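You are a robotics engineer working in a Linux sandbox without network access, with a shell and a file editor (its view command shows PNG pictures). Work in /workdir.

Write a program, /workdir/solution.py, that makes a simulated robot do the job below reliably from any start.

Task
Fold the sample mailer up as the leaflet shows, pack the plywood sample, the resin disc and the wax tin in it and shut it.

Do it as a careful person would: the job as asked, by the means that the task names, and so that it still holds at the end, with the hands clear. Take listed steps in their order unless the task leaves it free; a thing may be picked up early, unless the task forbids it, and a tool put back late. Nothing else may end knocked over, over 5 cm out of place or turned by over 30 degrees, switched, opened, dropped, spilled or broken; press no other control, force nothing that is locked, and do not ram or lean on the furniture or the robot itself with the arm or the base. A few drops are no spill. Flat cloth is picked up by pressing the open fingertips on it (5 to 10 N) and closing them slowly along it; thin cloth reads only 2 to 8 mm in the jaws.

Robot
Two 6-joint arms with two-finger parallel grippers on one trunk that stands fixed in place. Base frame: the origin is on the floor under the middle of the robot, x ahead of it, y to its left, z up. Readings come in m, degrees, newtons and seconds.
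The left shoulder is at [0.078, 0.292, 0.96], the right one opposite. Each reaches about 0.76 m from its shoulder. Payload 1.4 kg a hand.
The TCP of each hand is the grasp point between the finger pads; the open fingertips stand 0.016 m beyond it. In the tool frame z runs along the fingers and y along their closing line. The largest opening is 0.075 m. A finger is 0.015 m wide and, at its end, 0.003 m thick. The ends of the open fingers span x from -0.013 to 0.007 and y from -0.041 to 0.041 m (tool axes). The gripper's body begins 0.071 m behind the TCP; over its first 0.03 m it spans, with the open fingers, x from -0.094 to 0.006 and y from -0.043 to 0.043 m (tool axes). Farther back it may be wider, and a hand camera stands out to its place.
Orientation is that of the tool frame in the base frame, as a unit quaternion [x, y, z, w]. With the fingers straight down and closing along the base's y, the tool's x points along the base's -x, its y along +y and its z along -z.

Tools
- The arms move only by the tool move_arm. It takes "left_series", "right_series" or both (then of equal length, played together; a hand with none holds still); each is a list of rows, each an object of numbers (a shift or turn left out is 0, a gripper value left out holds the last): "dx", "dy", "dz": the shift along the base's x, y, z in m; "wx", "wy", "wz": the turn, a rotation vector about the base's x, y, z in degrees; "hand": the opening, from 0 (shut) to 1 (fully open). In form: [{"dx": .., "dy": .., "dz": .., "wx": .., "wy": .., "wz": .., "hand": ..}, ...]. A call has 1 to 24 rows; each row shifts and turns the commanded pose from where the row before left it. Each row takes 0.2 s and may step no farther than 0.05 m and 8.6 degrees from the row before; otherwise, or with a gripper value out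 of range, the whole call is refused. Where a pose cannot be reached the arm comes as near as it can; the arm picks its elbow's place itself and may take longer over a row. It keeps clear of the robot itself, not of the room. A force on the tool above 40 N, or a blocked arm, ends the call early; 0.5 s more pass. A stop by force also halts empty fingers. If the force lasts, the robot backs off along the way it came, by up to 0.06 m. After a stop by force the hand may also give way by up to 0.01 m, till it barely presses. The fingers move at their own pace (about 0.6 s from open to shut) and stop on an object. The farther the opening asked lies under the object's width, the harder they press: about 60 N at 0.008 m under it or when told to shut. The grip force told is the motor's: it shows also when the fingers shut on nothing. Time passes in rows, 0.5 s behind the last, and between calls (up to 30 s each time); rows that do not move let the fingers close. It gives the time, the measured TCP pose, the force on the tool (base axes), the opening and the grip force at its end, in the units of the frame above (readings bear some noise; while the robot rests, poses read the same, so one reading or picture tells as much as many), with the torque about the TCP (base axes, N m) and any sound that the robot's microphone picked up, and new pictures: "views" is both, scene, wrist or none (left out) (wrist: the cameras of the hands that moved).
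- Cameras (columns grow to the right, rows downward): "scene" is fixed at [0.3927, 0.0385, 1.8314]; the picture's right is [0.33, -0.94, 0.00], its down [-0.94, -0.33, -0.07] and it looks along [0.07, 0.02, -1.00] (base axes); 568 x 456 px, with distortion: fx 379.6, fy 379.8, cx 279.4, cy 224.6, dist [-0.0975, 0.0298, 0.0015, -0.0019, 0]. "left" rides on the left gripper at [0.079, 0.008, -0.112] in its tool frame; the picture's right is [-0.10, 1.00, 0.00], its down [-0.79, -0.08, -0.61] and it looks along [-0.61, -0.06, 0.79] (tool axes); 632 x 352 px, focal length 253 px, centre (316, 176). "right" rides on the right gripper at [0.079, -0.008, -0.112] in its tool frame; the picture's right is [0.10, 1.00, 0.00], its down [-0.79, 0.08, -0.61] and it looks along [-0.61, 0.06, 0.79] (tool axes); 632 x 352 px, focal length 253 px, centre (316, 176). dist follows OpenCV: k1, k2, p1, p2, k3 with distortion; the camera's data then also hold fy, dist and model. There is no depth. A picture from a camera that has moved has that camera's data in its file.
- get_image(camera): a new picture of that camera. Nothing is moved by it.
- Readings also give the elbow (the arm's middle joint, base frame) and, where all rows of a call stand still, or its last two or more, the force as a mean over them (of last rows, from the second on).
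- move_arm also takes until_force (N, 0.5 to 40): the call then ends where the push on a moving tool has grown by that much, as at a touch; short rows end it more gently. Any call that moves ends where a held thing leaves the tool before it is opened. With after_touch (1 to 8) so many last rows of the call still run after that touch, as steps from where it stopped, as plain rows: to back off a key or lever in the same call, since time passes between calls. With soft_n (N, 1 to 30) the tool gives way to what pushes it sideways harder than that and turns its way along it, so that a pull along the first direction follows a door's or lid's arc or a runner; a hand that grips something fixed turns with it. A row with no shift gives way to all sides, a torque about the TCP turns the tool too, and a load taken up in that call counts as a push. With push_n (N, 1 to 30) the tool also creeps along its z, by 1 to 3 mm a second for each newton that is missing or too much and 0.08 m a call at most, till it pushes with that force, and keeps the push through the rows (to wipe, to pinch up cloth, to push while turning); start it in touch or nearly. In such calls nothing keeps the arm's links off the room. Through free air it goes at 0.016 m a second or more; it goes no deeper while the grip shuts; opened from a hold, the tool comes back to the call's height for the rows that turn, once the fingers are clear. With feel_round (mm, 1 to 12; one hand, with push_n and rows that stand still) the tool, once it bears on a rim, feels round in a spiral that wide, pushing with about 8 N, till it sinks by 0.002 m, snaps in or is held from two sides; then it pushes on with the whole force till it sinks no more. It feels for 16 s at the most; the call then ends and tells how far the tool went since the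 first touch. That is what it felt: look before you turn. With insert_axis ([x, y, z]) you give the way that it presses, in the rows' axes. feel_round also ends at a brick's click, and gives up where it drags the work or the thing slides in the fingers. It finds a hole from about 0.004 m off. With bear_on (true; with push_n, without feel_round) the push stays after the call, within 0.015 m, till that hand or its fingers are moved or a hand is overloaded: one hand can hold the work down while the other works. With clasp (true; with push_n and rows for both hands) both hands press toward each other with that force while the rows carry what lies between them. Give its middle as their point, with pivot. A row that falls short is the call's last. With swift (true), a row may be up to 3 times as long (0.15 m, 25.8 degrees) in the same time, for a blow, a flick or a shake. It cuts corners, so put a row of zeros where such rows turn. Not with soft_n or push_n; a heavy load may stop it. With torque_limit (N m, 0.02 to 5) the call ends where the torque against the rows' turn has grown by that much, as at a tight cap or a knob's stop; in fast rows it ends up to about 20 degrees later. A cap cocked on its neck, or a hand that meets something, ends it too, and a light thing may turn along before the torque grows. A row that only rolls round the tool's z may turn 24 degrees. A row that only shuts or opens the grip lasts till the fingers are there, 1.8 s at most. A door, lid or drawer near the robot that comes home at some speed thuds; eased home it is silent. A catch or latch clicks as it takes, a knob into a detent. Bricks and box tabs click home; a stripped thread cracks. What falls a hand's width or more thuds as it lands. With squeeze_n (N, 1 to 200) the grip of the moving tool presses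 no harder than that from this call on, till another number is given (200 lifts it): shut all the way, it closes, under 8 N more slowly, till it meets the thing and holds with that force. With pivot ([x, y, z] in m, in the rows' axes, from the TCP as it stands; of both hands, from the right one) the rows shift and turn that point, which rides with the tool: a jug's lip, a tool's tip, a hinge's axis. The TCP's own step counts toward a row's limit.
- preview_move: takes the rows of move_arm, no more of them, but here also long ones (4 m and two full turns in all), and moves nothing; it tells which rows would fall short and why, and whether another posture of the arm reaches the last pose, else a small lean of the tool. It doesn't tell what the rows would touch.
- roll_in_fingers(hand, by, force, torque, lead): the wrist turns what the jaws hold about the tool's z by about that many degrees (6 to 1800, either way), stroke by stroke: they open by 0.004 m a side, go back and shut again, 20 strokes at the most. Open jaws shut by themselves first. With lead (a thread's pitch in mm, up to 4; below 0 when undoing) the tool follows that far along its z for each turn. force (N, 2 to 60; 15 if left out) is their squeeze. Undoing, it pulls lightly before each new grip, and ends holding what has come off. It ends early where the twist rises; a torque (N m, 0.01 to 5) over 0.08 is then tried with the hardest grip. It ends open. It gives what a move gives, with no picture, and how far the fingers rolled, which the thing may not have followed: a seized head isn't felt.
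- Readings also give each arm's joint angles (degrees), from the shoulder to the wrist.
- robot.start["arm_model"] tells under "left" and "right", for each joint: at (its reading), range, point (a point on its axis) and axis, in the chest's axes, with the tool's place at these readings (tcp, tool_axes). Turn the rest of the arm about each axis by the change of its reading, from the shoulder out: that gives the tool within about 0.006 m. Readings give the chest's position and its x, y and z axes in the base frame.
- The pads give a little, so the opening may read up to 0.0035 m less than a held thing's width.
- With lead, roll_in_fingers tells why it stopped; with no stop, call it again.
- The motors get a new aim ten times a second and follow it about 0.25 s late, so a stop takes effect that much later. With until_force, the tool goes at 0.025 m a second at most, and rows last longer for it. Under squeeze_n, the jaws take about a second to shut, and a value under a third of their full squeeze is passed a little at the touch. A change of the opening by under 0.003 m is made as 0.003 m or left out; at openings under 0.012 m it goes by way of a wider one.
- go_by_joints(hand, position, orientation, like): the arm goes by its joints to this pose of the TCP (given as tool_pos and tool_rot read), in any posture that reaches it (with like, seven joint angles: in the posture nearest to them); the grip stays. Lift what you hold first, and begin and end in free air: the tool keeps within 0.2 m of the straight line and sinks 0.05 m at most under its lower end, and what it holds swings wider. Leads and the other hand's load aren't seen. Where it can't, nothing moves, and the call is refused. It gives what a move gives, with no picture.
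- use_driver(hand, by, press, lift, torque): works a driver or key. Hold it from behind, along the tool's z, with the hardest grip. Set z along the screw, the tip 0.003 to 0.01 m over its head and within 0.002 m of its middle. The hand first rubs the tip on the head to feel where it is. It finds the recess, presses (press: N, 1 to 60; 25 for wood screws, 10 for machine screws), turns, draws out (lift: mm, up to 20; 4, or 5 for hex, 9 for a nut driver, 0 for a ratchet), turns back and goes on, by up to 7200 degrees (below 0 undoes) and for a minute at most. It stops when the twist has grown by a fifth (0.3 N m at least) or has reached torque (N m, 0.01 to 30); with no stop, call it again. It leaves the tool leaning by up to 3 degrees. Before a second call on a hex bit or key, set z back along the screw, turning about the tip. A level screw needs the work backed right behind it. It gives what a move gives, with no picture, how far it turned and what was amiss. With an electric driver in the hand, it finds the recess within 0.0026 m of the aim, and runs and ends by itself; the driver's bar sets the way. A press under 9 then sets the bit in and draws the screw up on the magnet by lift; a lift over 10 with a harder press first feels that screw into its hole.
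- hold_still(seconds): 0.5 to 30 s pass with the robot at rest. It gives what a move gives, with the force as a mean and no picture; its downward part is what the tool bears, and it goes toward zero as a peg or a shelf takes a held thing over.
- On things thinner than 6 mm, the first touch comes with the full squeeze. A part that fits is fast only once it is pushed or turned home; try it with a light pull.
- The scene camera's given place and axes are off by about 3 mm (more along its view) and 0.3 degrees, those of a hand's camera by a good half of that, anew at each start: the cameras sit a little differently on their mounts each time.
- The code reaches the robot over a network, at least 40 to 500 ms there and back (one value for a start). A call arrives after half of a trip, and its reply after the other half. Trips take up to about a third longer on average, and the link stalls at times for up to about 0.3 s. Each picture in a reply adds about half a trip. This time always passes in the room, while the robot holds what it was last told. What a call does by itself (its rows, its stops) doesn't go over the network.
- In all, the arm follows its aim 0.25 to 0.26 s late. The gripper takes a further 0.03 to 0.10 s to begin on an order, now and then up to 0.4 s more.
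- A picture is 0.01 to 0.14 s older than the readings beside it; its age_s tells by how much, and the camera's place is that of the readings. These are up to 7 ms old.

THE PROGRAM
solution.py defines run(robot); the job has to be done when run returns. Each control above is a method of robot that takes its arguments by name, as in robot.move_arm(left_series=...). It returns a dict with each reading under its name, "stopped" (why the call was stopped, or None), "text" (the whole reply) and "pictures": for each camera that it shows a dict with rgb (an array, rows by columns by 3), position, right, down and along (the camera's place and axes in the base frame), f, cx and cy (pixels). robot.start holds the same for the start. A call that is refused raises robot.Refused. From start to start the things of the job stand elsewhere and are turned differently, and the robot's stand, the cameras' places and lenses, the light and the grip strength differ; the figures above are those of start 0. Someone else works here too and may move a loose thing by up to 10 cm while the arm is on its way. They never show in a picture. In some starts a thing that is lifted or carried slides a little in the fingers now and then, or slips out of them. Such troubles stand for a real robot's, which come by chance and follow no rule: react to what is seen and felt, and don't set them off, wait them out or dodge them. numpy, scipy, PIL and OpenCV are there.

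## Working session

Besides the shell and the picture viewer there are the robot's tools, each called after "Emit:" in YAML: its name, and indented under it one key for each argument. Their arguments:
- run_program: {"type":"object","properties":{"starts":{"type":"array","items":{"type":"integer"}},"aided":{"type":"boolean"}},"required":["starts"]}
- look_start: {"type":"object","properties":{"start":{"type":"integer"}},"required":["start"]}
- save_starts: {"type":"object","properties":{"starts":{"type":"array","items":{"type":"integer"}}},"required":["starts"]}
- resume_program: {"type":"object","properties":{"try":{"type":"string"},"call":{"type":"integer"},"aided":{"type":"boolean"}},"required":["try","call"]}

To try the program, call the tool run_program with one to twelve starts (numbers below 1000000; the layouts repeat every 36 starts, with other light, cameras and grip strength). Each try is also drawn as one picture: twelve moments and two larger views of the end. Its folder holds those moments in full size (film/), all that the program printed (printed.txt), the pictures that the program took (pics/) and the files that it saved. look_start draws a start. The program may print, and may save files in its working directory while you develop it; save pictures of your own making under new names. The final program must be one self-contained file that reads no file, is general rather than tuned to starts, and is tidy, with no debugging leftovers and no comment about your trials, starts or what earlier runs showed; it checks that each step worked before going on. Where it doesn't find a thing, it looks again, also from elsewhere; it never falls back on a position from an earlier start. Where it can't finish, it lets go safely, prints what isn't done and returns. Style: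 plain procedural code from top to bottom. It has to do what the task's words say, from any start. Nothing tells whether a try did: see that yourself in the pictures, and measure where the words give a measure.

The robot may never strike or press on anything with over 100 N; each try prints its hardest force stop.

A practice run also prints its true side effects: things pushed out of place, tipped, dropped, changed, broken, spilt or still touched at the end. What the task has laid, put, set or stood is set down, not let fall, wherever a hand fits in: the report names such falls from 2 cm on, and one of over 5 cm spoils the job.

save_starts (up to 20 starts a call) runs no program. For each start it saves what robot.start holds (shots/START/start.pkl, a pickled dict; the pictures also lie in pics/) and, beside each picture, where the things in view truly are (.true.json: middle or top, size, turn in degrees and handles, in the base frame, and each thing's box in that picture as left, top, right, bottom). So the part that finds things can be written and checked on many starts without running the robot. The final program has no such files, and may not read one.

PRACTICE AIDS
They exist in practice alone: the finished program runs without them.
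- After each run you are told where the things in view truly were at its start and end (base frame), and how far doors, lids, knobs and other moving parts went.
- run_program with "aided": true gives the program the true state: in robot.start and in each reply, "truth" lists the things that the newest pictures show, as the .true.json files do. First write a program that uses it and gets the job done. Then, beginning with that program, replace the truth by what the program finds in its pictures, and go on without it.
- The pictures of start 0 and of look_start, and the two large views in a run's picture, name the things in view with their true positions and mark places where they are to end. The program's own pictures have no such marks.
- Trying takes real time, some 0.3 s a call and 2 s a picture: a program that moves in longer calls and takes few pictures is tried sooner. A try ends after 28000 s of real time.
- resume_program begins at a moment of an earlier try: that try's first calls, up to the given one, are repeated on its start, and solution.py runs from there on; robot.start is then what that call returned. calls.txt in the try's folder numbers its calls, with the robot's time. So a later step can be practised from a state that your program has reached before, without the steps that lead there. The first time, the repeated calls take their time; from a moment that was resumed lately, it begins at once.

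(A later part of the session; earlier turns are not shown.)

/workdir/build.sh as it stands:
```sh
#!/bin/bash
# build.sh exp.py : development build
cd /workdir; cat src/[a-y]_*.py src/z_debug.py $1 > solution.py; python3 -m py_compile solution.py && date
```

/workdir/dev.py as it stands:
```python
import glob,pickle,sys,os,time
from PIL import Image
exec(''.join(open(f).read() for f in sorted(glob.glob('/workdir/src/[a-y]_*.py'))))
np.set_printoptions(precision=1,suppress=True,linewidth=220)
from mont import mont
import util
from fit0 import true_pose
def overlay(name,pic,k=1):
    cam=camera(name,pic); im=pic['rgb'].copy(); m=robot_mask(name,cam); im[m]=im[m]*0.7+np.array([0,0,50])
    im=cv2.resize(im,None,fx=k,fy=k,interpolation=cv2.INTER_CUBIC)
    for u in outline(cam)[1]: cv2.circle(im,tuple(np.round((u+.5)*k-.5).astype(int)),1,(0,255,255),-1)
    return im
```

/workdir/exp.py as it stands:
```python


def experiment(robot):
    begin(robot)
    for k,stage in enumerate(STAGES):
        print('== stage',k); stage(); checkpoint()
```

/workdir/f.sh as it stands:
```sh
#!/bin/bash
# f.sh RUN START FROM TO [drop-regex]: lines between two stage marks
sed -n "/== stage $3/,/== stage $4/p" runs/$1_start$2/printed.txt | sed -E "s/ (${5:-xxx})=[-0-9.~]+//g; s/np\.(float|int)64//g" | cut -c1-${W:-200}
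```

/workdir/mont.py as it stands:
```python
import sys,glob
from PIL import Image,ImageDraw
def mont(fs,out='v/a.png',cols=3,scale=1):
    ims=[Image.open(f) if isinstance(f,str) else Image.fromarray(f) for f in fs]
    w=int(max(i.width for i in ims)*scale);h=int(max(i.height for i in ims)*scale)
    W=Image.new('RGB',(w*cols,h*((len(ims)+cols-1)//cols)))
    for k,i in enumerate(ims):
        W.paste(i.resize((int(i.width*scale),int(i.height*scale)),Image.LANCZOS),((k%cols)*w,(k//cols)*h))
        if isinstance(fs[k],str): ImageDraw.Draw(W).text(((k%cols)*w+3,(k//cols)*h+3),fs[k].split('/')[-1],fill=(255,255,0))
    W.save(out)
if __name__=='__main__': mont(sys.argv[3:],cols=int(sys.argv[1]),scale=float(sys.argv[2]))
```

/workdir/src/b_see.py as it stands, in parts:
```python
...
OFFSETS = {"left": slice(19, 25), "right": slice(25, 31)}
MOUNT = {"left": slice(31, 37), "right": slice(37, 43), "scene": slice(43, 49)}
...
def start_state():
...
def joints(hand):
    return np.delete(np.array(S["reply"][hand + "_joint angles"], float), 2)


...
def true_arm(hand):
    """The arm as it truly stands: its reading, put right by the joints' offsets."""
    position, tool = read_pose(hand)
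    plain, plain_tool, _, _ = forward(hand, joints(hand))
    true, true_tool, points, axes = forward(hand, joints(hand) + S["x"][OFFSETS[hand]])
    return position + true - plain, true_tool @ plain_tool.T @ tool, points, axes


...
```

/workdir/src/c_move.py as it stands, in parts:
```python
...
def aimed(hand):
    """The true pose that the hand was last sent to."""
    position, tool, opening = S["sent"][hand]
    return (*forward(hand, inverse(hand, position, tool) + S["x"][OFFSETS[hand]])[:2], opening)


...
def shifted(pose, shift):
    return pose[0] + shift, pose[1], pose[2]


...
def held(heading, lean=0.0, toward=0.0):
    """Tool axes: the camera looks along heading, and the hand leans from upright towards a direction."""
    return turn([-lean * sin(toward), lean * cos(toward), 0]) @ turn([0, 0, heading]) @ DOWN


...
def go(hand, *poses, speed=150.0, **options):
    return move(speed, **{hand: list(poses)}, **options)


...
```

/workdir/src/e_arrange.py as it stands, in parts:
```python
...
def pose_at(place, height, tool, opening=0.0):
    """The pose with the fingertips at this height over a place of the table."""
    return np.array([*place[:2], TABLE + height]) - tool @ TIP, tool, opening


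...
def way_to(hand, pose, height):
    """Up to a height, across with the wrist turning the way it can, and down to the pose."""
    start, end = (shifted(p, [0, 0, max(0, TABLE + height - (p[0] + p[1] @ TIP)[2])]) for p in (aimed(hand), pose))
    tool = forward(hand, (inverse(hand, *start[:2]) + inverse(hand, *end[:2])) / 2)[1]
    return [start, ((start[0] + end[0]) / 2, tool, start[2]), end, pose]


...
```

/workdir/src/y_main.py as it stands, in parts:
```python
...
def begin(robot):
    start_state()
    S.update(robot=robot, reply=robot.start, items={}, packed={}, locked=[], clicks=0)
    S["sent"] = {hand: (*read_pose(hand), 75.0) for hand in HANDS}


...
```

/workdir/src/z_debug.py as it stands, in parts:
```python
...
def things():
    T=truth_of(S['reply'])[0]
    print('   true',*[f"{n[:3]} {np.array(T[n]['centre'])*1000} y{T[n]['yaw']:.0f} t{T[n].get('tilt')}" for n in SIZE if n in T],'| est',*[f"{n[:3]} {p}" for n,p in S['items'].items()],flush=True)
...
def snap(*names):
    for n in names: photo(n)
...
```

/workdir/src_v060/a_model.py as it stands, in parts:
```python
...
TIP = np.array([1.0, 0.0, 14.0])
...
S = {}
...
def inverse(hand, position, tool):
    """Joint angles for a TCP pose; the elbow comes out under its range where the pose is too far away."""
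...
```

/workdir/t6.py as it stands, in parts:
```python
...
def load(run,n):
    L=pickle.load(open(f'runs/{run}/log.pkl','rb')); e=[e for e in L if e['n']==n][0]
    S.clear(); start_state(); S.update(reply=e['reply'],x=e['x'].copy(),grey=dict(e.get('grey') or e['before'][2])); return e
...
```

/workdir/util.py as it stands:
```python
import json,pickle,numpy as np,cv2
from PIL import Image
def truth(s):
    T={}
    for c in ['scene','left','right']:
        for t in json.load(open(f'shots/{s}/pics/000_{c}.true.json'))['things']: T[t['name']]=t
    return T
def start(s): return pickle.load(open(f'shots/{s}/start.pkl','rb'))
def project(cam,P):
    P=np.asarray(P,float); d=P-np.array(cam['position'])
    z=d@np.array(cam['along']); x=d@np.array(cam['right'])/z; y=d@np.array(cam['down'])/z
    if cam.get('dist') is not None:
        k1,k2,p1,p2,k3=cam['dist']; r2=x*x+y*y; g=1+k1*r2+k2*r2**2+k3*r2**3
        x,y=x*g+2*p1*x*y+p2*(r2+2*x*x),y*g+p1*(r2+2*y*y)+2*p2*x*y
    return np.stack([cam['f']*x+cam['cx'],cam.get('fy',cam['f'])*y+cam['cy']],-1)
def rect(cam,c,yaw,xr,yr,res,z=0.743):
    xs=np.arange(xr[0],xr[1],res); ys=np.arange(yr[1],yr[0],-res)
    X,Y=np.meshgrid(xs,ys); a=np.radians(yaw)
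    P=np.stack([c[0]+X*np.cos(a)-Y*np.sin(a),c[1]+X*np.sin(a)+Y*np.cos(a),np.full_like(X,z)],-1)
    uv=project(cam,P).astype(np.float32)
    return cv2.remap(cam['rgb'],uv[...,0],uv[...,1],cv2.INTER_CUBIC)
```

```bash
cd /workdir && cat d9.py; for s in 9 11 15 16 24 27; do echo "--- $s"; W=250 ./f.sh 065 $s 6 7 "(LFE|RFE|LBE|RBE|RI|RT|RO|LO|LT|LI|LW|RW|front|back|lid|flap)" | grep -E "true|released|in box|lowered|in hand|see " | cut -c1-200 | sed -E 's/\| est.*//' | tail -24 | grep -E "true|in box" | tail -3; done
```

```text
# d9.py RUN HAND A B [finger]: aim and tip in the mailer's frame per call
import sys
exec(open('/workdir/dev.py').read())
import pickle,glob
run,hand,a,b=sys.argv[1],sys.argv[2],int(sys.argv[3]),int(sys.argv[4]); fg=int(sys.argv[5]) if len(sys.argv)>5 else 0
start_state()
for n,sent,r,x in pickle.load(open(glob.glob(f'runs/{run}*/moves.pkl')[0],'rb')):
    S['reply']=r; S['x']=x; S['sent']=sent
    if a<=n<=b: print(n, round(r['time'],1), 'aim',local(hand,aimed(hand),fg).round(1),'tip',tip_of(hand,fg).round(1),'F',r[hand+'_force'],round(r[hand+'_opening']*1000), [l[:100] for l in r['text'].split('\n') if 'heard' in l or 'stopped' in l])
--- 9
#606 694s/1260 in box wax tin 0.71 [ -8.5  -4.2 -82.1] M[433.  26. 741.] -97 t0
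#606 694s/1260 in box resin disc 0.73 [-49.7  23.4 -82.1] M[433.  26. 741.] -97 t0
   true ply [431. -30. 752.] y-97 t0 res [462.  74. 751.] y139 t0 wax [429.  37. 752.] y-8 t0 
--- 11
#655 945s/1604 in box wax tin 0.71 [-10.9  -1.8 -85.9] M[420.   4. 741.] -94 t0
#655 945s/1604 in box resin disc 0.71 [-50.8  23.4 -85.9] M[420.   4. 741.] -94 t0
   true ply [422. -54. 752.] y-94 t0 res [447.  55. 751.] y78 t0 wax [419.  16. 752.] y-14 t0 
--- 15
#622 756s/1338 in box resin disc 0.68 [-51.3  23.6  88.2] M[412.  14. 741.] -89 t0
#622 756s/1338 in box wax tin 0.70 [-10.3  -9.7  88.2] M[412.  14. 741.] -89 t0
   true ply [414. -43. 752.] y-90 t0 res [435.  66. 751.] y12 t0 wax [401.  25. 752.] y163 t0 
--- 16
#697 897s/1559 in box wax tin 0.70 [-10.3  -9.8 -86. ] M[418.  12. 741.] -94 t0
#697 897s/1559 in box resin disc 0.73 [-52.8  23.3 -86. ] M[418.  12. 741.] -94 t0
   true ply [413. -45. 752.] y-94 t0 res [445.  63. 751.] y31 t0 wax [409.  24. 752.] y-17 t0 
--- 24
#623 677s/1336 in box resin disc 0.68 [-51.   24.1 -85.6] M[412.   8. 741.] -94 t0
#623 677s/1336 in box wax tin 0.69 [-10.4  -7.8 -85.6] M[412.   8. 741.] -94 t0
   true ply [414. -51. 752.] y85 t0 res [440.  58. 751.] y-23 t0 wax [404.  19. 752.] y113 t0 
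--- 27
#742 918s/1576 in box wax tin 0.72 [ -7.8  -4.3 -87.7] M[425.   3. 741.] -91 t0
#742 918s/1576 in box resin disc 0.70 [-54.   23.8 -87.7] M[425.   3. 741.] -91 t0
   true ply [425. -52. 752.] y-91 t0 res [450.  58. 751.] y-146 t0 wax [420.  13. 752.] y9 t0 
```

```bash
cd /workdir && for s in 7 9 11 15 16 24 27 30; do echo "--- $s"; W=250 ./f.sh 065 $s 6 7 "(LFE|RFE|LBE|RBE|RI|RT|RO|LO|LT|LI|LW|RW|front|back|lid|flap)" | grep -A1 -E "in hand" | grep -v '^--' | cut -c1-170 | sed -E 's/\| est.*//' | paste - - | sed -E 's/ +/ /g' | cut -c1-230| head -4; done; cat d12.py dev.py
```

```text
--- 7
#659 758s/1399 in hand plywood sample 0.71 1.0 R [185.2 -18.9 34.2] F[ 2.6 3.5 -1.1] o44 M[405. 26. 741.] -90 t0	 true ply [ 385. -160. 777.] y90 t1 res [ 518. -401. 748.] y-24 t0 wax [321. 414. 749.] y46 t0 
#688 793s/1455 in hand resin disc 0.38 -25.0 R [181.5 -20.8 33.8] F[-3.4 -2.3 1.6] o41 M[405. 26. 741.] -90 t0	 true ply [406. -31. 752.] y90 t0 res [ 390. -156. 775.] y-71 t1 wax [321. 414. 749.] y46 t0 
#717 828s/1504 in hand resin disc 0.39 -26.0 R [185.2 -18.3 34.9] F[-1.6 -0.5 0.3] o42 M[405. 26. 741.] -90 t0	 true ply [406. -31. 752.] y90 t0 res [ 390. -159. 777.] y-136 t0 wax [321. 414. 749.] y46 t0 
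#747 862s/1553 in hand resin disc 0.36 -29.9 R [183.5 -16.5 36.5] F[-2.2 -0.9 0.6] o43 M[405. 26. 741.] -90 t0	 true ply [406. -31. 752.] y90 t0 res [ 390. -158. 777.] y158 t0 wax [321. 414. 749.] y46 t0 
--- 9
#534 608s/1125 in hand plywood sample 0.78 -3.1 R [184.5 -21.1 34.5] F[-2.7 -1.2 0.3] o44 M[420. 21. 741.] -91 t0	 true ply [ 396. -163. 776.] y-91 t1 res [ 386. -407. 748.] y177 t0 wax [432. 445. 749.] y-43 t0 
#561 640s/1172 in hand resin disc 0.43 -8.7 R [183.3 -22.6 35.1] F[-2.8 -2.3 -0.2] o41 M[422. 22. 741.] -92 t0	 true ply [425. -34. 752.] y-92 t0 res [ 402. -161. 776.] y139 t1 wax [432. 445. 749.] y-43 t0 
#588 674s/1227 in hand wax tin 0.53 -0.5 L [185.9 -21.7 32.1] F[-3.1 0.4 0.1] o45 M[433. 26. 741.] -97 t0	 true ply [431. -30. 752.] y-97 t0 res [462. 74. 751.] y139 t0 wax [435. 214. 775.] y-8 t1 
--- 11
#585 838s/1446 in hand plywood sample 0.78 -5.0 R [186.7 -18.3 33.5] F[-3.1 -2.6 0.6] o44 M[414. 4. 741.] -91 t0	 true ply [ 389. -183. 775.] y-90 t1 res [ 505. -412. 748.] y124 t0 wax [325. 408. 749.] y-48 t0 
#612 880s/1507 in hand resin disc 0.48 -1.9 R [187.1 -17.7 35.4] F[-2.2 -1.4 1. ] o41 M[416. 3. 741.] -92 t0	 true ply [420. -55. 752.] y-91 t0 res [ 399. -184. 776.] y78 t0 wax [325. 408. 749.] y-48 t0 
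#639 923s/1565 in hand wax tin 0.55 -5.3 L [185.8 -19.5 37.9] F[-2.1 1.3 -0.7] o46 M[420. 4. 741.] -94 t0	 true ply [421. -54. 752.] y-93 t0 res [446. 55. 751.] y78 t0 wax [413. 193. 778.] y-14 t0 
--- 15
#551 666s/1206 in hand plywood sample 0.72 3.1 R [184.2 -21.8 34.8] F[-3.5 -2.6 1.1] o44 M[407. 13. 741.] -87 t0	 true ply [ 395. -173. 779.] y-87 t1 res [ 503. -415. 748.] y54 t0 wax [334. 405. 749.] y124 t0 
#578 700s/1255 in hand resin disc 0.43 -3.4 R [183.8 -18.4 36. ] F[-2.1 -1.3 1.5] o41 M[407. 12. 741.] -87 t0	 true ply [411. -44. 752.] y-87 t0 res [ 406. -172. 777.] y13 t0 wax [334. 405. 749.] y124 t0 
#605 736s/1310 in hand wax tin 0.61 4.1 L [183.8 -24.4 36.9] F[-3.6 1.7 0.9] o47 M[412. 14. 741.] -89 t0	 true ply [414. -43. 752.] y-90 t0 res [435. 66. 751.] y12 t0 wax [390. 199. 779.] y163 t1 
--- 16
#594 759s/1354 in hand plywood sample 0.70 4.0 R [181.6 -20.9 35. ] F[-3. -2.4 0.2] o44 M[413. 10. 741.] -93 t0	 true ply [ 385. -171. 779.] y-92 t0 res [ 514. -401. 748.] y144 t0 wax [334. 405. 749.] y-50 t0 
#620 795s/1404 in hand resin disc 0.42 -23.9 R [183.4 -19.4 38. ] F[-2. -1. -0.6] o42 M[413. 10. 741.] -93 t0	 true ply [410. -47. 752.] y-93 t0 res [ 387. -172. 777.] y95 t1 wax [334. 405. 749.] y-50 t0 
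#648 832s/1454 in hand resin disc 0.45 -5.8 R [183.4 -20.8 34.1] F[0.3 0. 1.9] o41 M[413. 10. 741.] -93 t0	 true ply [410. -47. 752.] y-93 t0 res [ 385. -173. 776.] y30 t0 wax [334. 405. 749.] y-50 t0 
#678 873s/1520 in hand wax tin 0.61 6.7 L [186.6 -20.6 34.9] F[-5.1 2. 0.8] o47 M[418. 12. 741.] -94 t0	 true ply [413. -45. 752.] y-94 t0 res [445. 63. 751.] y31 t0 wax [417. 201. 779.] y-17 t0 
--- 24
#538 574s/1177 in hand plywood sample 0.76 -4.0 R [184.3 -17.9 35.2] F[-3.5 -2.6 1. ] o44 M[406. 7. 741.] -91 t0	 true ply [ 385. -178. 776.] y89 t1 res [ 517. -407. 748.] y6 t0 wax [417. 427. 749.] y79 t0 
#583 629s/1259 in hand resin disc 0.40 -1.8 R [181.3 -18.6 34.9] F[-1.4 -1.5 1.2] o38 M[406. 6. 741.] -91 t0	 true ply [412. -52. 752.] y88 t0 res [ 394. -175. 776.] y-23 t1 wax [417. 427. 749.] y79 t0 
#607 660s/1308 in hand wax tin 0.58 -0.4 L [185.8 -19.9 37.4] F[-3. 0.8 0.3] o46 M[412. 8. 741.] -94 t0	 true ply [414. -51. 752.] y85 t0 res [440. 58. 751.] y-23 t0 wax [407. 196. 779.] y113 t1 
--- 27
#610 744s/1327 in hand plywood sample 0.71 1.9 R [186.6 -20. 34.3] F[-3.1 -1.7 0.9] o44 M[425. 3. 741.] -91 t0	 true ply [ 401. -182. 777.] y-91 t1 res [ 278. -392. 748.] y-107 t0 wax [337. 407. 749.] y-26 t0 
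#636 782s/1383 in hand resin disc 0.42 -22.9 R [186.5 -21. 34.8] F[-3.4 -2.4 1.7] o43 M[425. 3. 741.] -91 t0	 true ply [425. -52. 752.] y-91 t0 res [ 399. -182. 778.] y-23 t1 wax [337. 407. 749.] y-26 t0 
#666 820s/1438 in hand resin disc 0.39 -25.9 R [186.4 -20.3 34.4] F[-1.5 -0.2 -0.8] o43 M[425. 3. 741.] -91 t0	 true ply [425. -52. 752.] y-91 t0 res [ 403. -183. 776.] y-86 t0 wax [337. 407. 749.] y-26 t0 
#701 865s/1499 in hand resin disc 0.33 -0.0 R [185.6 -16.7 36.7] F[-1.3 -1. -1.5] o41 M[425. 3. 741.] -91 t0	 true ply [425. -52. 752.] y-91 t0 res [ 406. -182. 776.] y-145 t0 wax [337. 407. 749.] y-26 t0 
--- 30
#552 649s/1261 in hand plywood sample 0.75 -1.9 R [185. -17.5 32.7] F[-2.4 -1.7 0.5] o45 M[414. 12. 741.] -87 t0	 true ply [ 405. -175. 776.] y95 t0 res [ 504. -418. 748.] y-109 t0 
#580 685s/1315 in hand resin disc 0.40 -23.2 R [186.6 -16.9 35.1] F[0.6 0.8 1.6] o42 M[414. 11. 741.] -86 t0	 true ply [419. -45. 752.] y94 t0 res [ 416. -177. 777.] y-149 t0 wax [338. 405. 749.] y-101 t0 
#609 720s/1370 in hand resin disc 0.39 -25.2 R [184.5 -16.2 34.6] F[ 3. 1. -1.6] o41 M[414. 11. 741.] -86 t0	 true ply [419. -45. 752.] y94 t0 res [ 416. -175. 776.] y153 t0 wax [338. 405. 749.] y-101 t0 
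#638 754s/1420 in hand resin disc 0.43 -21.1 R [185.4 -17.8 33.3] F[-2.2 -1. 1.1] o42 M[414. 11. 741.] -86 t0	 true ply [419. -45. 752.] y94 t0 res [ 415. -176. 776.] y95 t1 wax [338. 405. 749.] y-101 t0 
exec(open('/workdir/dev.py').read())
import pickle
L=pickle.load(open('runs/060_start20/log.pkl','rb'))
S.update(pickle.load(open('runs/060_start20/state_506.pkl','rb')))
ims=[]
for l in L:
    if l.get('shot') and l['n'] in (553,572):
        S['reply']=l['reply']; S['x']=l['x']; v=view_of(l['name'],l['picture'])
        o=mailer_frame()[1]; xs=np.arange(o[0]-80,o[0]+80,1.); ys=np.arange(o[1]-130,o[1]+130,1.)
        lg=from_above(v,xs,ys,20); red,green=hues(v,lg)
        g=lambda a:np.repeat(np.uint8(np.clip(np.nan_to_num(a),0,1)*255)[...,None],3,2)
        ims+=[np.uint8(np.clip(np.nan_to_num(np.exp(lg))*1.5,0,255)),g((red+green)/0.6),g((green+0.4)/0.4),g(item_map(PLY,v,xs,ys,20))]
mont(ims,cols=4,scale=1.7)
import glob,pickle,sys,os,time
from PIL import Image
exec(''.join(open(f).read() for f in sorted(glob.glob('/workdir/src/[a-y]_*.py'))))
np.set_printoptions(precision=1,suppress=True,linewidth=220)
from mont import mont
import util
from fit0 import true_pose
def overlay(name,pic,k=1):
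    cam=camera(name,pic); im=pic['rgb'].copy(); m=robot_mask(name,cam); im[m]=im[m]*0.7+np.array([0,0,50])
    im=cv2.resize(im,None,fx=k,fy=k,interpolation=cv2.INTER_CUBIC)
    for u in outline(cam)[1]: cv2.circle(im,tuple(np.round((u+.5)*k-.5).astype(int)),1,(0,255,255),-1)
    return im
```

```bash
cd /workdir && cat runs/065_start21/printed.txt | cut -c1-210 | head -30; cat runs/065_start35/printed.txt | cut -c1-210 | head -14
```

```text
== stage 0
   pic 11 right 0.7
    edge 208.0
#19 12s/33 surveyed  M[375. 155. 741.] 88 t0
   est  [371.7 157.2  88.5] 
   true ply [ 468. -105.  749.] y-156 t0 res [ 535. -206.  748.] y93 t0 wax [272. 456. 749.] y145 t0 | est ply [ 471. -105.   22.] res [ 533. -201.    0.] wax [266. 458.   0.]
#21 16s/39 see plywood sample 0.89 [ 472. -103.   24.] was [ 471. -105.   22.] grasp (np.float64(112.0), 31)  M[375. 155. 741.] 88 t0
#24 21s/48 lifted plywood sample R [-258.2 -106.7   34.4] F[ 0.2  0.5 -2.4] o44  M[375. 155. 741.] 88 t0
#30 29s/62 parked plywood sample (np.int64(380), -410, 90) R [-567.3  -21.7   63.8] F[ 0.6  0.  -2.1] o65  M[375. 155. 741.] 88 t0
#32 32s/67 see resin disc 0.69 [ 533. -206.    0.] was [ 533. -201.    0.] grasp (np.float64(71.82148834060726), 39)  M[375. 155. 741.] 88 t0
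#35 38s/77 lifted resin disc R [-358.4 -171.2   34.2] F[ 0.5 -0.9 -1.6] o0  M[375. 155. 741.] 88 t0
#38 41s/82 see resin disc 0.73 [ 537. -190.    0.] was [ 533. -206.    0.] grasp (np.float64(71.24003119168628), 39)  M[375. 155. 741.] 88 t0
#41 47s/89 lifted resin disc R [-343.5 -174.    34.3] F[ 5.1 -0.2 -3.1] o0  M[375. 155. 741.] 88 t0
#44 50s/93 see resin disc 0.74 [ 543. -175.    0.] was [ 537. -190.    0.] grasp (np.float64(72.98584389663779), 39)  M[375. 155. 741.] 88 t0
#47 56s/102 lifted resin disc R [-327.2 -180.1   33.9] F[ 0.9  0.1 -1.3] o0  M[375. 155. 741.] 88 t0
#50 59s/106 see resin disc 0.74 [ 547. -157.    0.] was [ 543. -175.    0.] grasp (np.float64(74.5097515266614), 39)  M[375. 155. 741.] 88 t0
#53 65s/114 lifted resin disc R [-310.5 -183.6   34.6] F[-2.6  0.8 -1.4] o0  M[375. 155. 741.] 88 t0
#56 68s/117 see resin disc 0.71 [ 551. -142.    0.] was [ 547. -157.    0.] grasp (np.float64(76.36405855696763), 39)  M[375. 155. 741.] 88 t0
#59 74s/125 lifted resin disc R [-295.6 -185.6   33.8] F[ 6.9  0.1 -3.4] o0  M[375. 155. 741.] 88 t0
#62 77s/129 see resin disc 0.68 [ 553. -126.    0.] was [ 551. -142.    0.] grasp (np.float64(77.83777348190522), 39)  M[375. 155. 741.] 88 t0
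#65 83s/136 lifted resin disc R [-279.7 -187.    33.9] F[-0.2  0.3 -0.9] o0  M[375. 155. 741.] 88 t0
Traceback (most recent call last):
  File "solution.py", line 1914, in run
    try: experiment(robot)
         ~~~~~~~~~~^^^^^^^
  File "solution.py", line 1941, in experiment
== stage 0
    edge 358.0
#19 15s/38 surveyed  M[571. 182. 741.] 110 t0
   est  [576.2 180.  110. ] 
   true ply [ 702. -190.  749.] y-7 t0 res [ 579. -193.  748.] y-15 t0 wax [532. 460. 749.] y81 t0 | est ply [ 684. -214.  -72.] res [ 586. -194.    0.] wax [537. 459.   0.]
#21 20s/43 see resin disc 0.76 [ 585. -188.    0.] was [ 586. -194.    0.] grasp (np.float64(71.39369817386175), 39)  M[571. 182. 741.] 110 t0
#24 25s/49 lifted resin disc R [-349.   116.3   35.5] F[-0.2  0.2 -1.8] o42  M[571. 182. 741.] 110 t0
#32 34s/65 parked resin disc (np.float64(423.0), -410, 90) R [-501.5  345.2   58.7] F[-1.1  0.1 -2.1] o64  M[571. 182. 741.] 110 t0
#34 38s/69 see plywood sample 0.78 [ 707. -186.   -7.] was [ 684. -214.  -72.] grasp (np.float64(18.0), 40)  M[571. 182. 741.] 110 t0
#39 48s/83 see plywood sample 0.93 [ 588.8 -215.8    2. ] was [ 588.8 -206.8   -7. ] grasp (np.float64(83.0), 31)  M[571. 182. 741.] 110 t0
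#42 53s/88 lifted plywood sample R [-375.6  128.5   31.6] F[-0.7  0.2 -1.2] o44  M[571. 182. 741.] 110 t0
   !! 43 ['stopped in row 14 (right hand): the force on the tool passed its limit at 53 N (the readings are from after the stop); the commanded pose is now the measured one']
Traceback (most recent call last):
```

```bash
cd /workdir && cat > d13.py <<'EOF'
# d13.py RUN HAND A B : aim and tip in the base frame
import sys
exec(open('/workdir/dev.py').read())
run,hand,a,b=sys.argv[1],sys.argv[2],int(sys.argv[3]),int(sys.argv[4])
start_state()
for n,sent,r,x in pickle.load(open(glob.glob(f'runs/{run}/moves.pkl')[0],'rb')):
    S['reply']=r; S['x']=x; S['sent']=sent
    if a<=n<=b:
        p,t,_=aimed(hand); P,T=true_arm(hand)[:2]
        print(n, round(r['time'],1), 'aim',p+t@TIP-[0,0,740],'tip',P+T@TIP-[0,0,740],'F',r[hand+'_force'],round(r[hand+'_opening']*1000), 'q',joints(hand),[l[:60] for l in r['text'].split('\n') if 'heard' in l or 'stopped' in l])
print(S['x'][OFFSETS[hand]],S['x'][MOUNT[hand]])
EOF
python3 d13.py 065_start21 right 31 41; python3 d13.py 065_start35 right 39 50
cat > d14.py <<'EOF'
exec(open('/workdir/dev.py').read())
ims=[]
for run,ns in (('065_start7',(688,717)),('065_start9',(561,588)),('065_start21',(32,)),('065_start9',(534,))):
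    for l in pickle.load(open(f'runs/{run}/log.pkl','rb')):
        if l.get('shot') and l['n'] in ns: ims.append(l['picture']['rgb'])
mont(ims,cols=2,scale=1.0)
EOF
python3 d14.py
```

```text
31 31.9 aim [ 533. -201.   60.] tip [ 534.7 -201.9   61.1] F [0.3, 0.7, 1.3] 70 q [  1.5  43.4  85.4  36.2  52.5 -67.3] []
33 33.4 aim [ 533. -206.    7.] tip [ 534.  -206.9    7.8] F [2.4, 1.4, -0.1] 70 q [  0.9  49.4  88.2  27.9  52.5 -67.9] []
34 37.3 aim [ 533. -206.    7.] tip [ 533.6 -206.6    6.9] F [-1.7, 0.6, -0.5] 0 q [  0.9  49.5  88.2  28.   52.3 -68.4] []
35 38.3 aim [ 533. -206.   36.] tip [ 533.6 -205.5   34.2] F [0.5, -0.9, -1.6] 0 q [  1.   46.2  87.1  32.4  52.3 -68.4] []
36 39.5 aim [ 533. -206.   60.] tip [ 531.7 -204.6   58.5] F [0.5, 0.6, -3.0] 70 q [  1.1  43.1  86.7  35.5  52.4 -67.8] []
37 40.9 aim [ 533. -206.   60.] tip [ 532.3 -205.3   60.7] F [1.1, -0.3, 1.7] 70 q [  1.   42.7  86.9  35.3  52.4 -67.3] []
39 42.3 aim [ 537. -190.    7.] tip [ 536.2 -190.1    6.8] F [-1.3, -0.2, 1.6] 70 q [  2.9  49.6  88.2  25.7  52.9 -65. ] []
40 46.3 aim [ 537. -190.    7.] tip [ 536.6 -190.6    6. ] F [0.6, -1.1, -1.2] 0 q [  2.9  49.8  88.1  25.8  53.1 -65. ] []
41 47.3 aim [ 537. -190.   36.] tip [ 536.8 -190.7   34.3] F [5.1, -0.2, -3.1] 0 q [  2.9  46.3  87.1  30.3  53.1 -65. ] []
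[ 1.5  0.3  0.5 -2.5  1.7  4.2] [ 0.   0.  -0.1  1.4 -2.3  0.1]
40 49.7 aim [ 588.8 -215.8    7. ] tip [ 588.2 -217.3    9.9] F [7.3, 1.3, -0.4] 71 q [  2.4  79.7  26.   76.5  58.9 -90. ] []
41 52.0 aim [ 588.8 -215.8    7. ] tip [ 591.6 -216.1   11. ] F [7.5, -0.8, 4.7] 44 q [  2.5  79.6  25.8  75.8  58.8 -90. ] []
42 53.0 aim [ 588.8 -215.8   36. ] tip [ 584.2 -217.    31.6] F [-0.7, 0.2, -1.2] 44 q [  2.4  80.1  20.3  82.6  58.8 -90. ] []
43 56.7 aim [ 543. -410.   12.] tip [ 596.5 -379.9   69.3] F [-4.5, 2.2, 0.9] 45 q [-14.2  41.5  95.3   3.3  71.9 -12.1] ['stopped in row 14 (right hand): the force on the tool passed']
44 57.6 aim [ 596.5 -379.9   67.6] tip [ 591.2 -381.1   64.7] F [-4.1, 1.2, 0.6] 45 q [-14.2  41.6  95.1   4.9  72.7 -12.1] []
45 58.5 aim [ 596.5 -379.9   65.8] tip [ 588.6 -380.5   61.4] F [-3.3, 1.1, 0.8] 45 q [-14.1  41.8  95.4   4.9  72.8 -12.1] []
46 59.4 aim [ 596.5 -379.9   64.1] tip [ 591.4 -381.2   62.5] F [-2.7, 1.0, -0.1] 45 q [-14.1  42.   94.9   4.8  72.8 -12.1] []
47 60.3 aim [ 596.5 -379.9   62.1] tip [ 591.3 -381.4   60.9] F [0.6, 0.6, 1.2] 45 q [-14.2  42.2  95.    4.5  72.8 -12.2] []
48 61.1 aim [ 596.5 -379.9   60.5] tip [ 591.  -382.4   57.8] F [-2.3, 1.2, 0.8] 45 q [-14.3  42.6  94.9   4.4  72.8 -12.2] []
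49 62.0 aim [ 596.5 -379.9   58.7] tip [ 590.2 -382.    56. ] F [0.5, -1.1, -0.5] 45 q [-14.2  42.6  95.5   3.8  72.9 -12.2] []
50 62.9 aim [ 596.5 -379.9   56.6] tip [ 590.6 -381.8   53.9] F [-3.3, 1.1, 0.3] 45 q [-14.2  43.   95.4   3.4  72.9 -12.2] []
[ 0.6 -0.4  0.2 -2.3  0.   1.3] [-0.1 -0.  -0.1 -0.6  1.4 -1.9]
```

View /workdir/v/a.png

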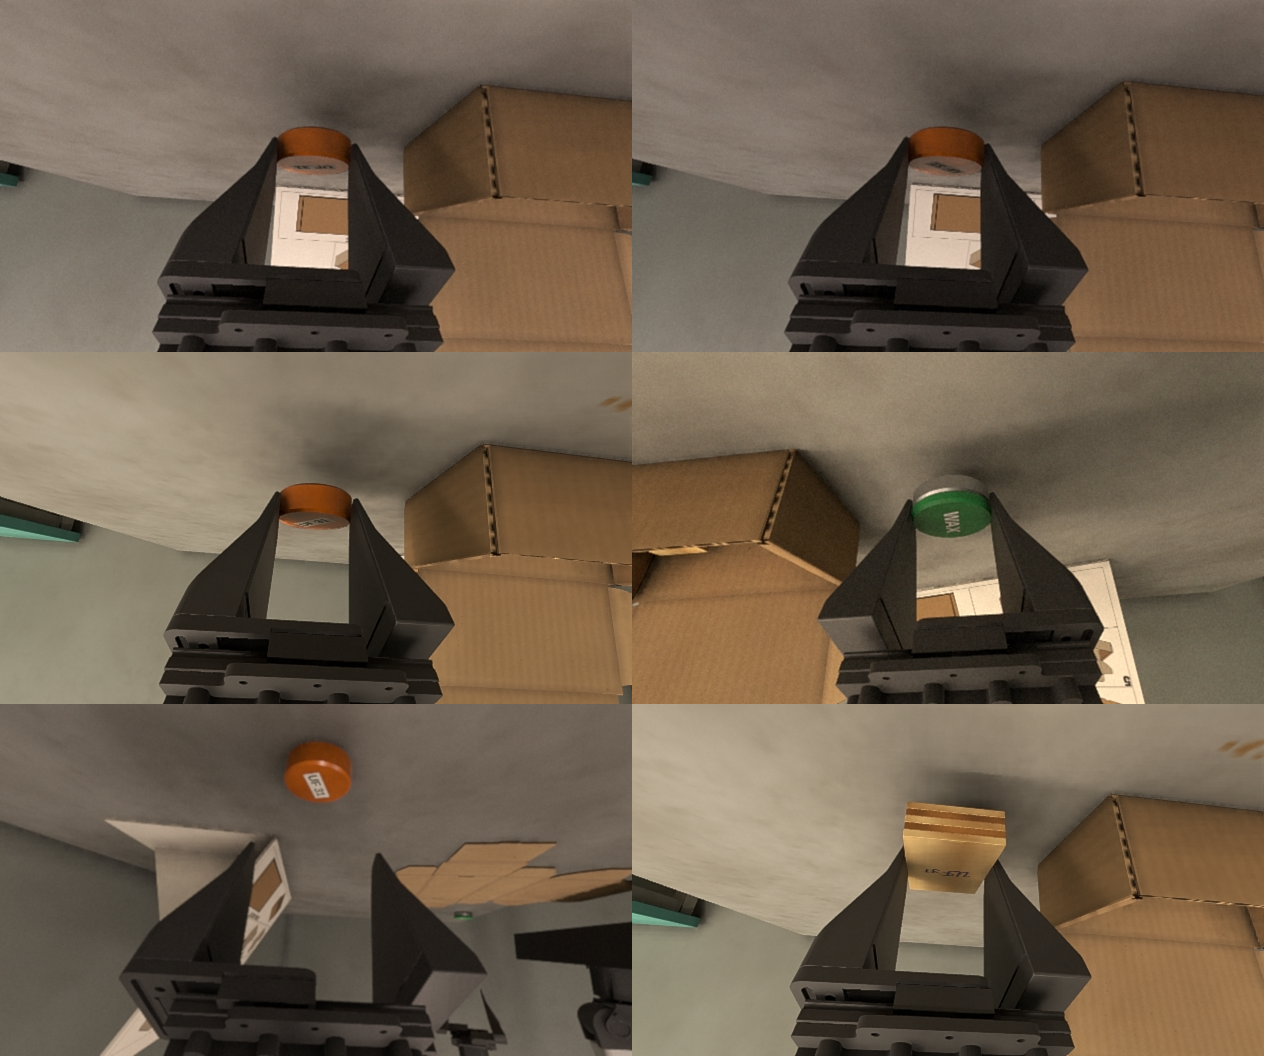

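```bash
cd /workdir && ls runs/065_start35 runs/065_start35/film runs/065_start35/pics | head -50; sed -n 36,46p runs/065_start35/calls.txt | cut -c1-250; python3 - <<'EOF'
import pickle
for n,sent,r,x in pickle.load(open('/workdir/runs/065_start35/moves.pkl','rb')):
    if n in (42,43): print(r['text'][:1500]); print()
EOF
```

```text
runs/065_start35:
calls.txt
film
film.png
log.pkl
moves.pkl
pics
printed.txt
solution.py

runs/065_start35/film:
00_0s.png
01_3s.png
02_9s.png
03_13s.png
04_15s.png
05_28s.png
06_33s.png
07_48s.png
08_53s.png
09_58s.png
10_69s.png
11_70s.png

runs/065_start35/pics:
000_left.json
000_left.png
000_right.json
000_right.png
000_scene.json
000_scene.png
002_scene.json
002_scene.png
003_left.json
003_left.png
004_right.json
004_right.png
005_scene.json
005_scene.png
007_left.json
007_left.png
008_right.json
008_right.png
010_left.json
010_left.png
011_right.json
011_right.png
014_scene.json
014_scene.png
015_left.json
36 43.9 s move_arm
37 45.2 s move_arm
38 47.9 s move_arm
39 48.1 s get_image
40 49.7 s move_arm
41 52.0 s move_arm
42 53.0 s move_arm
43 56.7 s move_arm
44 57.6 s move_arm
45 58.5 s move_arm
46 59.4 s move_arm
time: 53.0
left_tool_pos: [0.2943, 0.3934, 0.9518]
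left_tool_rot: [0.609, 0.791, 0.044, 0.043]
left_force: [0.4, 0.4, -0.2]
left_moment: [0.02, -0.03, 0.0]
left_opening: 0.075
left_grip_force: 0.0
left_joint angles: [-12.0, -10.8, 0.0, 121.0, 62.8, 89.5, -87.2]
left_elbow: [0.0308, 0.2939, 1.219]
right_tool_pos: [0.5767, -0.2294, 0.7819]
right_tool_rot: [0.69, -0.671, -0.212, -0.168]
right_force: [-0.7, 0.2, -1.2]
right_moment: [0.09, 0.03, -0.05]
right_opening: 0.0442
right_grip_force: 22.3
right_joint angles: [2.4, 80.1, 0.0, 20.3, 82.6, 58.8, -90.0]
right_elbow: [0.34, -0.2881, 1.0061]
right joints allow a turn about the tool's z of: [0.0, -20.0]
chest position: [-0.0, 0.0001, 0.9597]
chest axes: [[1.0, 0.0, 0.0001], [0.0, 1.0, 0.0], [-0.0001, 0.0, 1.0]]

time: 56.7
left_tool_pos: [0.2945, 0.3934, 0.9519]
left_tool_rot: [0.609, 0.79, 0.045, 0.042]
left_force: [1.0, 0.4, 1.0]
left_moment: [0.03, 0.03, 0.02]
left_opening: 0.075
left_grip_force: 0.2
left_joint angles: [-12.0, -10.8, 0.0, 121.0, 62.7, 89.6, -87.2]
left_elbow: [0.0308, 0.2939, 1.219]
right_tool_pos: [0.579, -0.3868, 0.8128]
right_tool_rot: [-0.037, 0.929, 0.067, 0.362]
right_force: [-4.5, 2.2, 0.9]
right_moment: [0.07, -0.07, 0.01]
right_opening: 0.0449
right_grip_force: 25.8
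right_joint angles: [-14.2, 41.5, 0.0, 95.3, 3.3, 71.9, -12.1]
right_elbow: [0.249, -0.348, 1.158]
right joints allow a turn about the tool's z of: [130.0, -100.0]
chest position: [0.0001, -0.0, 0.9597]
chest axes: [[1.0, -0.0001, -0.0001], [0.0001, 1.0, 0.0001], [0.0001, -0.0001, 1.0]]
stops so far: 1, the hardest at 53 N
stopped in row 14 (right hand): the force on the tool passed its limit at 53 N (the readings are from after the stop); the commanded pose is now the measured one
```

```bash
cd /workdir && python3 mont.py 2 1.1 runs/065_start35/film/{07_48s,08_53s,09_58s,11_70s}.png
```

```text
(no output)
```

View /workdir/v/a.png

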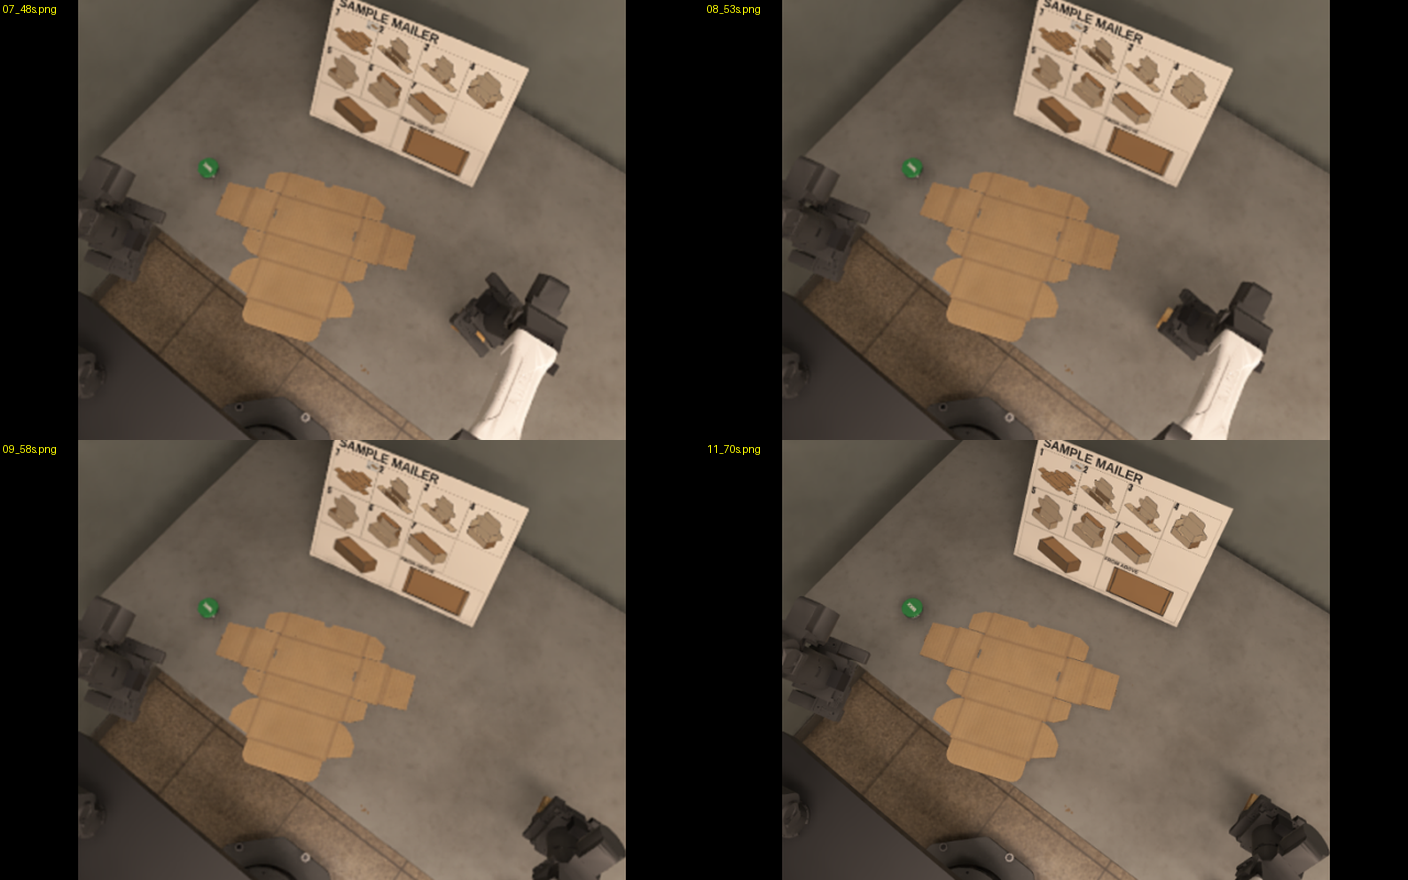

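```bash
cd /workdir && cat > d15.py <<'EOF'
exec(open('/workdir/dev.py').read())
start_state()
M={m[0]:m for m in pickle.load(open('runs/065_start35/moves.pkl','rb'))}
_,sent,r,x=M[42]; S['reply']=r;S['x']=x;S['sent']=sent
end=M[43][1]['right']; S2=dict(sent); S['sent']={'right':end}; goal=aimed('right'); S['sent']=sent
print('goal',goal[0]+goal[1]@TIP, goal[1][:,2], inverse('right',*goal[:2]))
for p in way_to('right',goal,36): print(p[0]+p[1]@TIP-[0,0,740], p[1][:,2], inverse('right',*p[:2]), 'cam',p[0]+p[1]@[79,0,-112]-[0,0,740])
EOF
python3 d15.py; grep -n "resin\|ply" runs/065_start35/printed.txt | tail -3 | cut -c1-200; cat chk.py | head -60
```

```text
goal [ 543. -410.  752.] [ 0.5  0.  -0.9] [-14.4  44.7  96.7   8.4  82.6 -12.4]
[ 588.8 -215.8   36. ] [-0.   0.5 -0.9] [  3.2  78.7  21.5  79.1  59.  -88.6] cam [ 593.4 -347.5  103.8]
[ 566.2 -312.5   35.4] [ 0.3  0.3 -0.9] [ -4.4  52.4  72.7  39.   71.2 -49.2] cam [ 482.7 -403.1  117.8]
[ 543. -410.   36.] [ 0.5  0.  -0.9] [-14.4  41.6  95.8  12.4  82.6 -12.4] cam [ 411.3 -410.   103.8]
[ 543. -410.   12.] [ 0.5  0.  -0.9] [-14.4  44.7  96.7   8.4  82.6 -12.4] cam [ 411.3 -410.    79.8]
9:#34 38s/69 see plywood sample 0.78 [ 707. -186.   -7.] was [ 684. -214.  -72.] grasp (np.float64(18.0), 40)  M[571. 182. 741.] 110 t0
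10:#39 48s/83 see plywood sample 0.93 [ 588.8 -215.8    2. ] was [ 588.8 -206.8   -7. ] grasp (np.float64(83.0), 31)  M[571. 182. 741.] 110 t0
11:#42 53s/88 lifted plywood sample R [-375.6  128.5   31.6] F[-0.7  0.2 -1.2] o44  M[571. 182. 741.] 110 t0
# offline clearance checks
exec(open('/workdir/dev.py').read())
from scipy.spatial import cKDTree, ConvexHull
def hull_pts(P,step=5):
    out=[]
    for tri in ConvexHull(P,qhull_options='QJ').simplices:
        a,b,c=P[tri]; n=int(max(np.linalg.norm(a-b),np.linalg.norm(a-c),np.linalg.norm(b-c))/step)+1
        for i in range(n+1):
            for j in range(n+1-i): out.append(a+(b-a)*i/n+(c-a)*j/n)
    out=np.array(out); return out[np.unique(np.round(out/3),axis=0,return_index=True)[1]]
_HP={}
def hand_pts(op):
    op=round(op/3)*3
    if op not in _HP:
        H=hand_hulls(op); _HP[op]=(hull_pts(H[0],7),np.vstack([hull_pts(h,4) for h in H[1:]]))
    return _HP[op]
def line(a,b,r,n=10): return np.c_[np.linspace(a,b,n),np.full(n,r)]
def arm_spheres(hand,pose):
    p,t,op=pose; q=inverse(hand,p,t); _,_,J,AX=forward(hand,q); body,fing=hand_pts(op); s=SIDE[hand]
    L=lambda v:p+t@np.array(v,float)
    return {'finger':np.c_[p+fing@t.T,np.zeros(len(fing))],'body':np.c_[p+body@t.T,np.zeros(len(body))],
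      'motor':line(L([-44,0,-125]),J[4],38),'cam':line(L([0,0,-130]),L([85,8*s,-120]),16),'yawmotor':line(J[4]+AX[4]*s*35,J[4]+AX[4]*s*64,33,4),'wrist':line(J[4],J[3],42),'fore':line(J[2],J[3],42,20),'upper':line(J[1],J[2],45,20)}
def gap(A,B):
    if A[0,3]==0 and B[0,3]==0: return cKDTree(A[:,:3]).query(B[:,:3])[0].min()
    return cKDTree(A[:,:3]).query(B[:,:3])[0].min()-A[0,3]-B[0,3]
def hands_gap(pl,pr):
    A,B=arm_spheres('left',pl),arm_spheres('right',pr)
    return min((gap(a,b),ka,kb) for ka,a in A.items() for kb,b in B.items())
def chest_gap(hand,pose):
    A=arm_spheres(hand,pose); best=[]
    for k,a in A.items():
        if k in('upper',): continue
        d=np.maximum(0,np.maximum(np.array([-130,-400,850])-a[:,:3],a[:,:3]-[168,400,920])); best.append(((np.linalg.norm(d,axis=1)-a[:,3]).min(),k))
    return min(best)
def table_gap(hand,pose):
    return min(((a[:,2]-a[:,3]).min()-TABLE,k) for k,a in arm_spheres(hand,pose).items() if k!='finger')
def panel_gaps(hand,pose,angles,limit=10):
    r,o=mailer_frame(); F=panel_frames(angles); out={}
    A=arm_spheres(hand,pose)
    for n,(a,b) in F.items():
        poly=PANELS[n][3][:,:2]; e=np.roll(poly,-1,0)-poly; nn=np.c_[e[:,1],-e[:,0]]/np.linalg.norm(e,axis=1)[:,None]
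        if n=='front': poly=poly[[0,-3,-2,-1]]; e=np.roll(poly,-1,0)-poly; nn=np.c_[e[:,1],-e[:,0]]/np.linalg.norm(e,axis=1)[:,None]
        for k,P in A.items():
            l=((P[:,:3]-o)@r-b)@a
            d2=((l[:,None,:2]-poly)*nn).sum(2).max(1); dz=abs(l[:,2]-CARD/2)-CARD/2
            d=np.where((d2<0)&(dz<0),np.maximum(d2,dz),np.hypot(np.maximum(d2,0),np.maximum(dz,0)))-P[:,3]
            if d.min()<limit: out[n+'/'+k]=round(float(d.min()))
    return out
def place(x,y,yaw):
    start_state(); S['x'][POSE]=x,y,yaw
def report(tag,angles=None,**poses):
    txt=tag+': '
    for h,p in poses.items():
        q=inverse(h,p[0],p[1]); m=np.minimum(q-RANGE[:,0],RANGE[:,1]-q); c=chest_gap(h,p); t=table_gap(h,p)
        txt+=f"{h[0].upper()} m{m.min():.0f}(j{m.argmin()+1})"+(f" chest{c[0]:.0f}{c[1]}" if c[0]<60 else '')+(f" table{t[0]:.0f}{t[1]}" if t[0]<30 else '')+' '
        if angles is not None: txt+=str(panel_gaps(h,p,angles))+' '
    if len(poses)==2:
        g=hands_gap(poses['left'],poses['right']); txt+=f"hands {g[0]:.0f} {g[1]}-{g[2]}"
    print(txt)
```

```bash
cd /workdir && cat > exp2.py <<'EOF'


def experiment(robot):
    begin(robot)
    go('right', shifted(aimed('right'), [0, 0, 130]))
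    go('right', pose_at((420, -300), 200, held(-40, 25, 140)))
    snap('right', 'scene'); things()
EOF
./build.sh exp2.py
```

```text
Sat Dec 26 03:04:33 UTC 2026
```

Emit:
resume_program:
  try: "065_start35"
  call: 44
  aided: true

```text
start 35: the program ran to its end; ended at 63 s after 4 calls; force stops 1, the hardest at 53 N; side effects: none; picture: runs/066_start35/film.png
truly, at the start (base frame, m): sample mailer middle [0.571, 0.182, 0.741], turned 110.0 degrees; plywood sample middle [0.702, -0.19, 0.749], turned -7.0 degrees; sample mailer inside top [0.567, 0.181, 0.743], turned 110.0 degrees; resin disc middle [0.579, -0.193, 0.748], turned -15.0 degrees; wax tin middle [0.532, 0.46, 0.749], turned 81.0 degrees; sample mailer right lid wing middle [0.394, 0.234, 0.741], turned to 0.0 degrees (shut 90.0, open 0.0); sample mailer tuck flap middle [0.364, 0.108, 0.741], turned to -0.0 degrees (shut 90.0, open 0.0); sample mailer lid middle [0.43, 0.132, 0.741], turned to -0.0 degrees (shut 90.0, open 0.0); sample mailer right back ear middle [0.463, 0.266, 0.741], turned to 0.0 degrees (shut 90.0, open 0.0); sample mailer back wall middle [0.5, 0.157, 0.741], turned to -0.0 degrees (shut 90.0, open 0.0); sample mailer right outer wall middle [0.528, 0.302, 0.741], turned to -0.0 degrees (shut 90.0, open 0.0); sample mailer right wall top middle [0.517, 0.333, 0.741], turned to -0.0 degrees (shut 90.0, open 0.0); sample mailer left lid wing middle [0.467, 0.031, 0.741], turned to 0.0 degrees (shut 90.0, open 0.0); sample mailer right inner wall middle [0.507, 0.363, 0.741], turned to -0.0 degrees (shut 90.0, open 0.0); sample mailer left back ear middle [0.54, 0.049, 0.741], turned to 0.0 degrees (shut 90.0, open 0.0); sample mailer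 right front ear middle [0.602, 0.316, 0.741], turned to -0.0 degrees (shut 90.0, open 0.0)
truly, at the end (base frame, m): sample mailer middle [0.571, 0.182, 0.741], turned 110.0 degrees; plywood sample middle [0.569, -0.383, 0.749], turned -82.0 degrees; sample mailer inside top [0.567, 0.181, 0.743], turned 110.0 degrees; resin disc middle [0.418, -0.414, 0.748], turned -43.0 degrees; wax tin middle [0.532, 0.46, 0.749], turned 81.0 degrees; sample mailer right lid wing middle [0.394, 0.234, 0.741], turned to 0.0 degrees (shut 90.0, open 0.0); sample mailer right back ear middle [0.463, 0.266, 0.741], turned to 0.0 degrees (shut 90.0, open 0.0); sample mailer right inner wall middle [0.507, 0.363, 0.741], turned to -0.0 degrees (shut 90.0, open 0.0); sample mailer right wall top middle [0.517, 0.333, 0.741], turned to -0.0 degrees (shut 90.0, open 0.0); sample mailer right outer wall middle [0.528, 0.302, 0.741], turned to -0.0 degrees (shut 90.0, open 0.0); sample mailer tuck flap middle [0.364, 0.108, 0.741], turned to -0.0 degrees (shut 90.0, open 0.0); sample mailer lid middle [0.43, 0.132, 0.741], turned to -0.0 degrees (shut 90.0, open 0.0); sample mailer back wall middle [0.5, 0.157, 0.741], turned to -0.0 degrees (shut 90.0, open 0.0); sample mailer right front ear middle [0.602, 0.316, 0.741], turned to -0.0 degrees (shut 90.0, open 0.0); sample mailer left lid wing middle [0.467, 0.031, 0.741], turned to 0.0 degrees (shut 90.0, open 0.0); sample mailer left back ear middle [0.54, 0.049, 0.741], turned to 0.0 degrees (shut 90.0, open 0.0)
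truly, parts that move: sample mailer right lid wing turns from 90 (shut) to 0 (open) degrees: 0 at the start, 0 to 0 on the way, 0 at the end; sample mailer tuck flap turns from 90 (shut) to 0 (open) degrees: -0 at the start, -0 to -0 on the way, -0 at the end; sample mailer lid turns from 90 (shut) to 0 (open) degrees: -0 at the start, -0 to -0 on the way, -0 at the end; sample mailer right back ear turns from 90 (shut) to 0 (open) degrees: 0 at the start, 0 to 0 on the way, 0 at the end; sample mailer back wall turns from 90 (shut) to 0 (open) degrees: -0 at the start, -0 to -0 on the way, -0 at the end; sample mailer right outer wall turns from 90 (shut) to 0 (open) degrees: -0 at the start, -0 to -0 on the way, -0 at the end; sample mailer right wall top turns from 90 (shut) to 0 (open) degrees: -0 at the start, -0 to -0 on the way, -0 at the end; sample mailer left lid wing turns from 90 (shut) to 0 (open) degrees: 0 at the start, 0 to 0 on the way, 0 at the end
   true ply [ 569. -383.  749.] y-82 t0 res [ 418. -414.  748.] y-43 t0 wax [532. 460. 749.] y81 t0 | est
```

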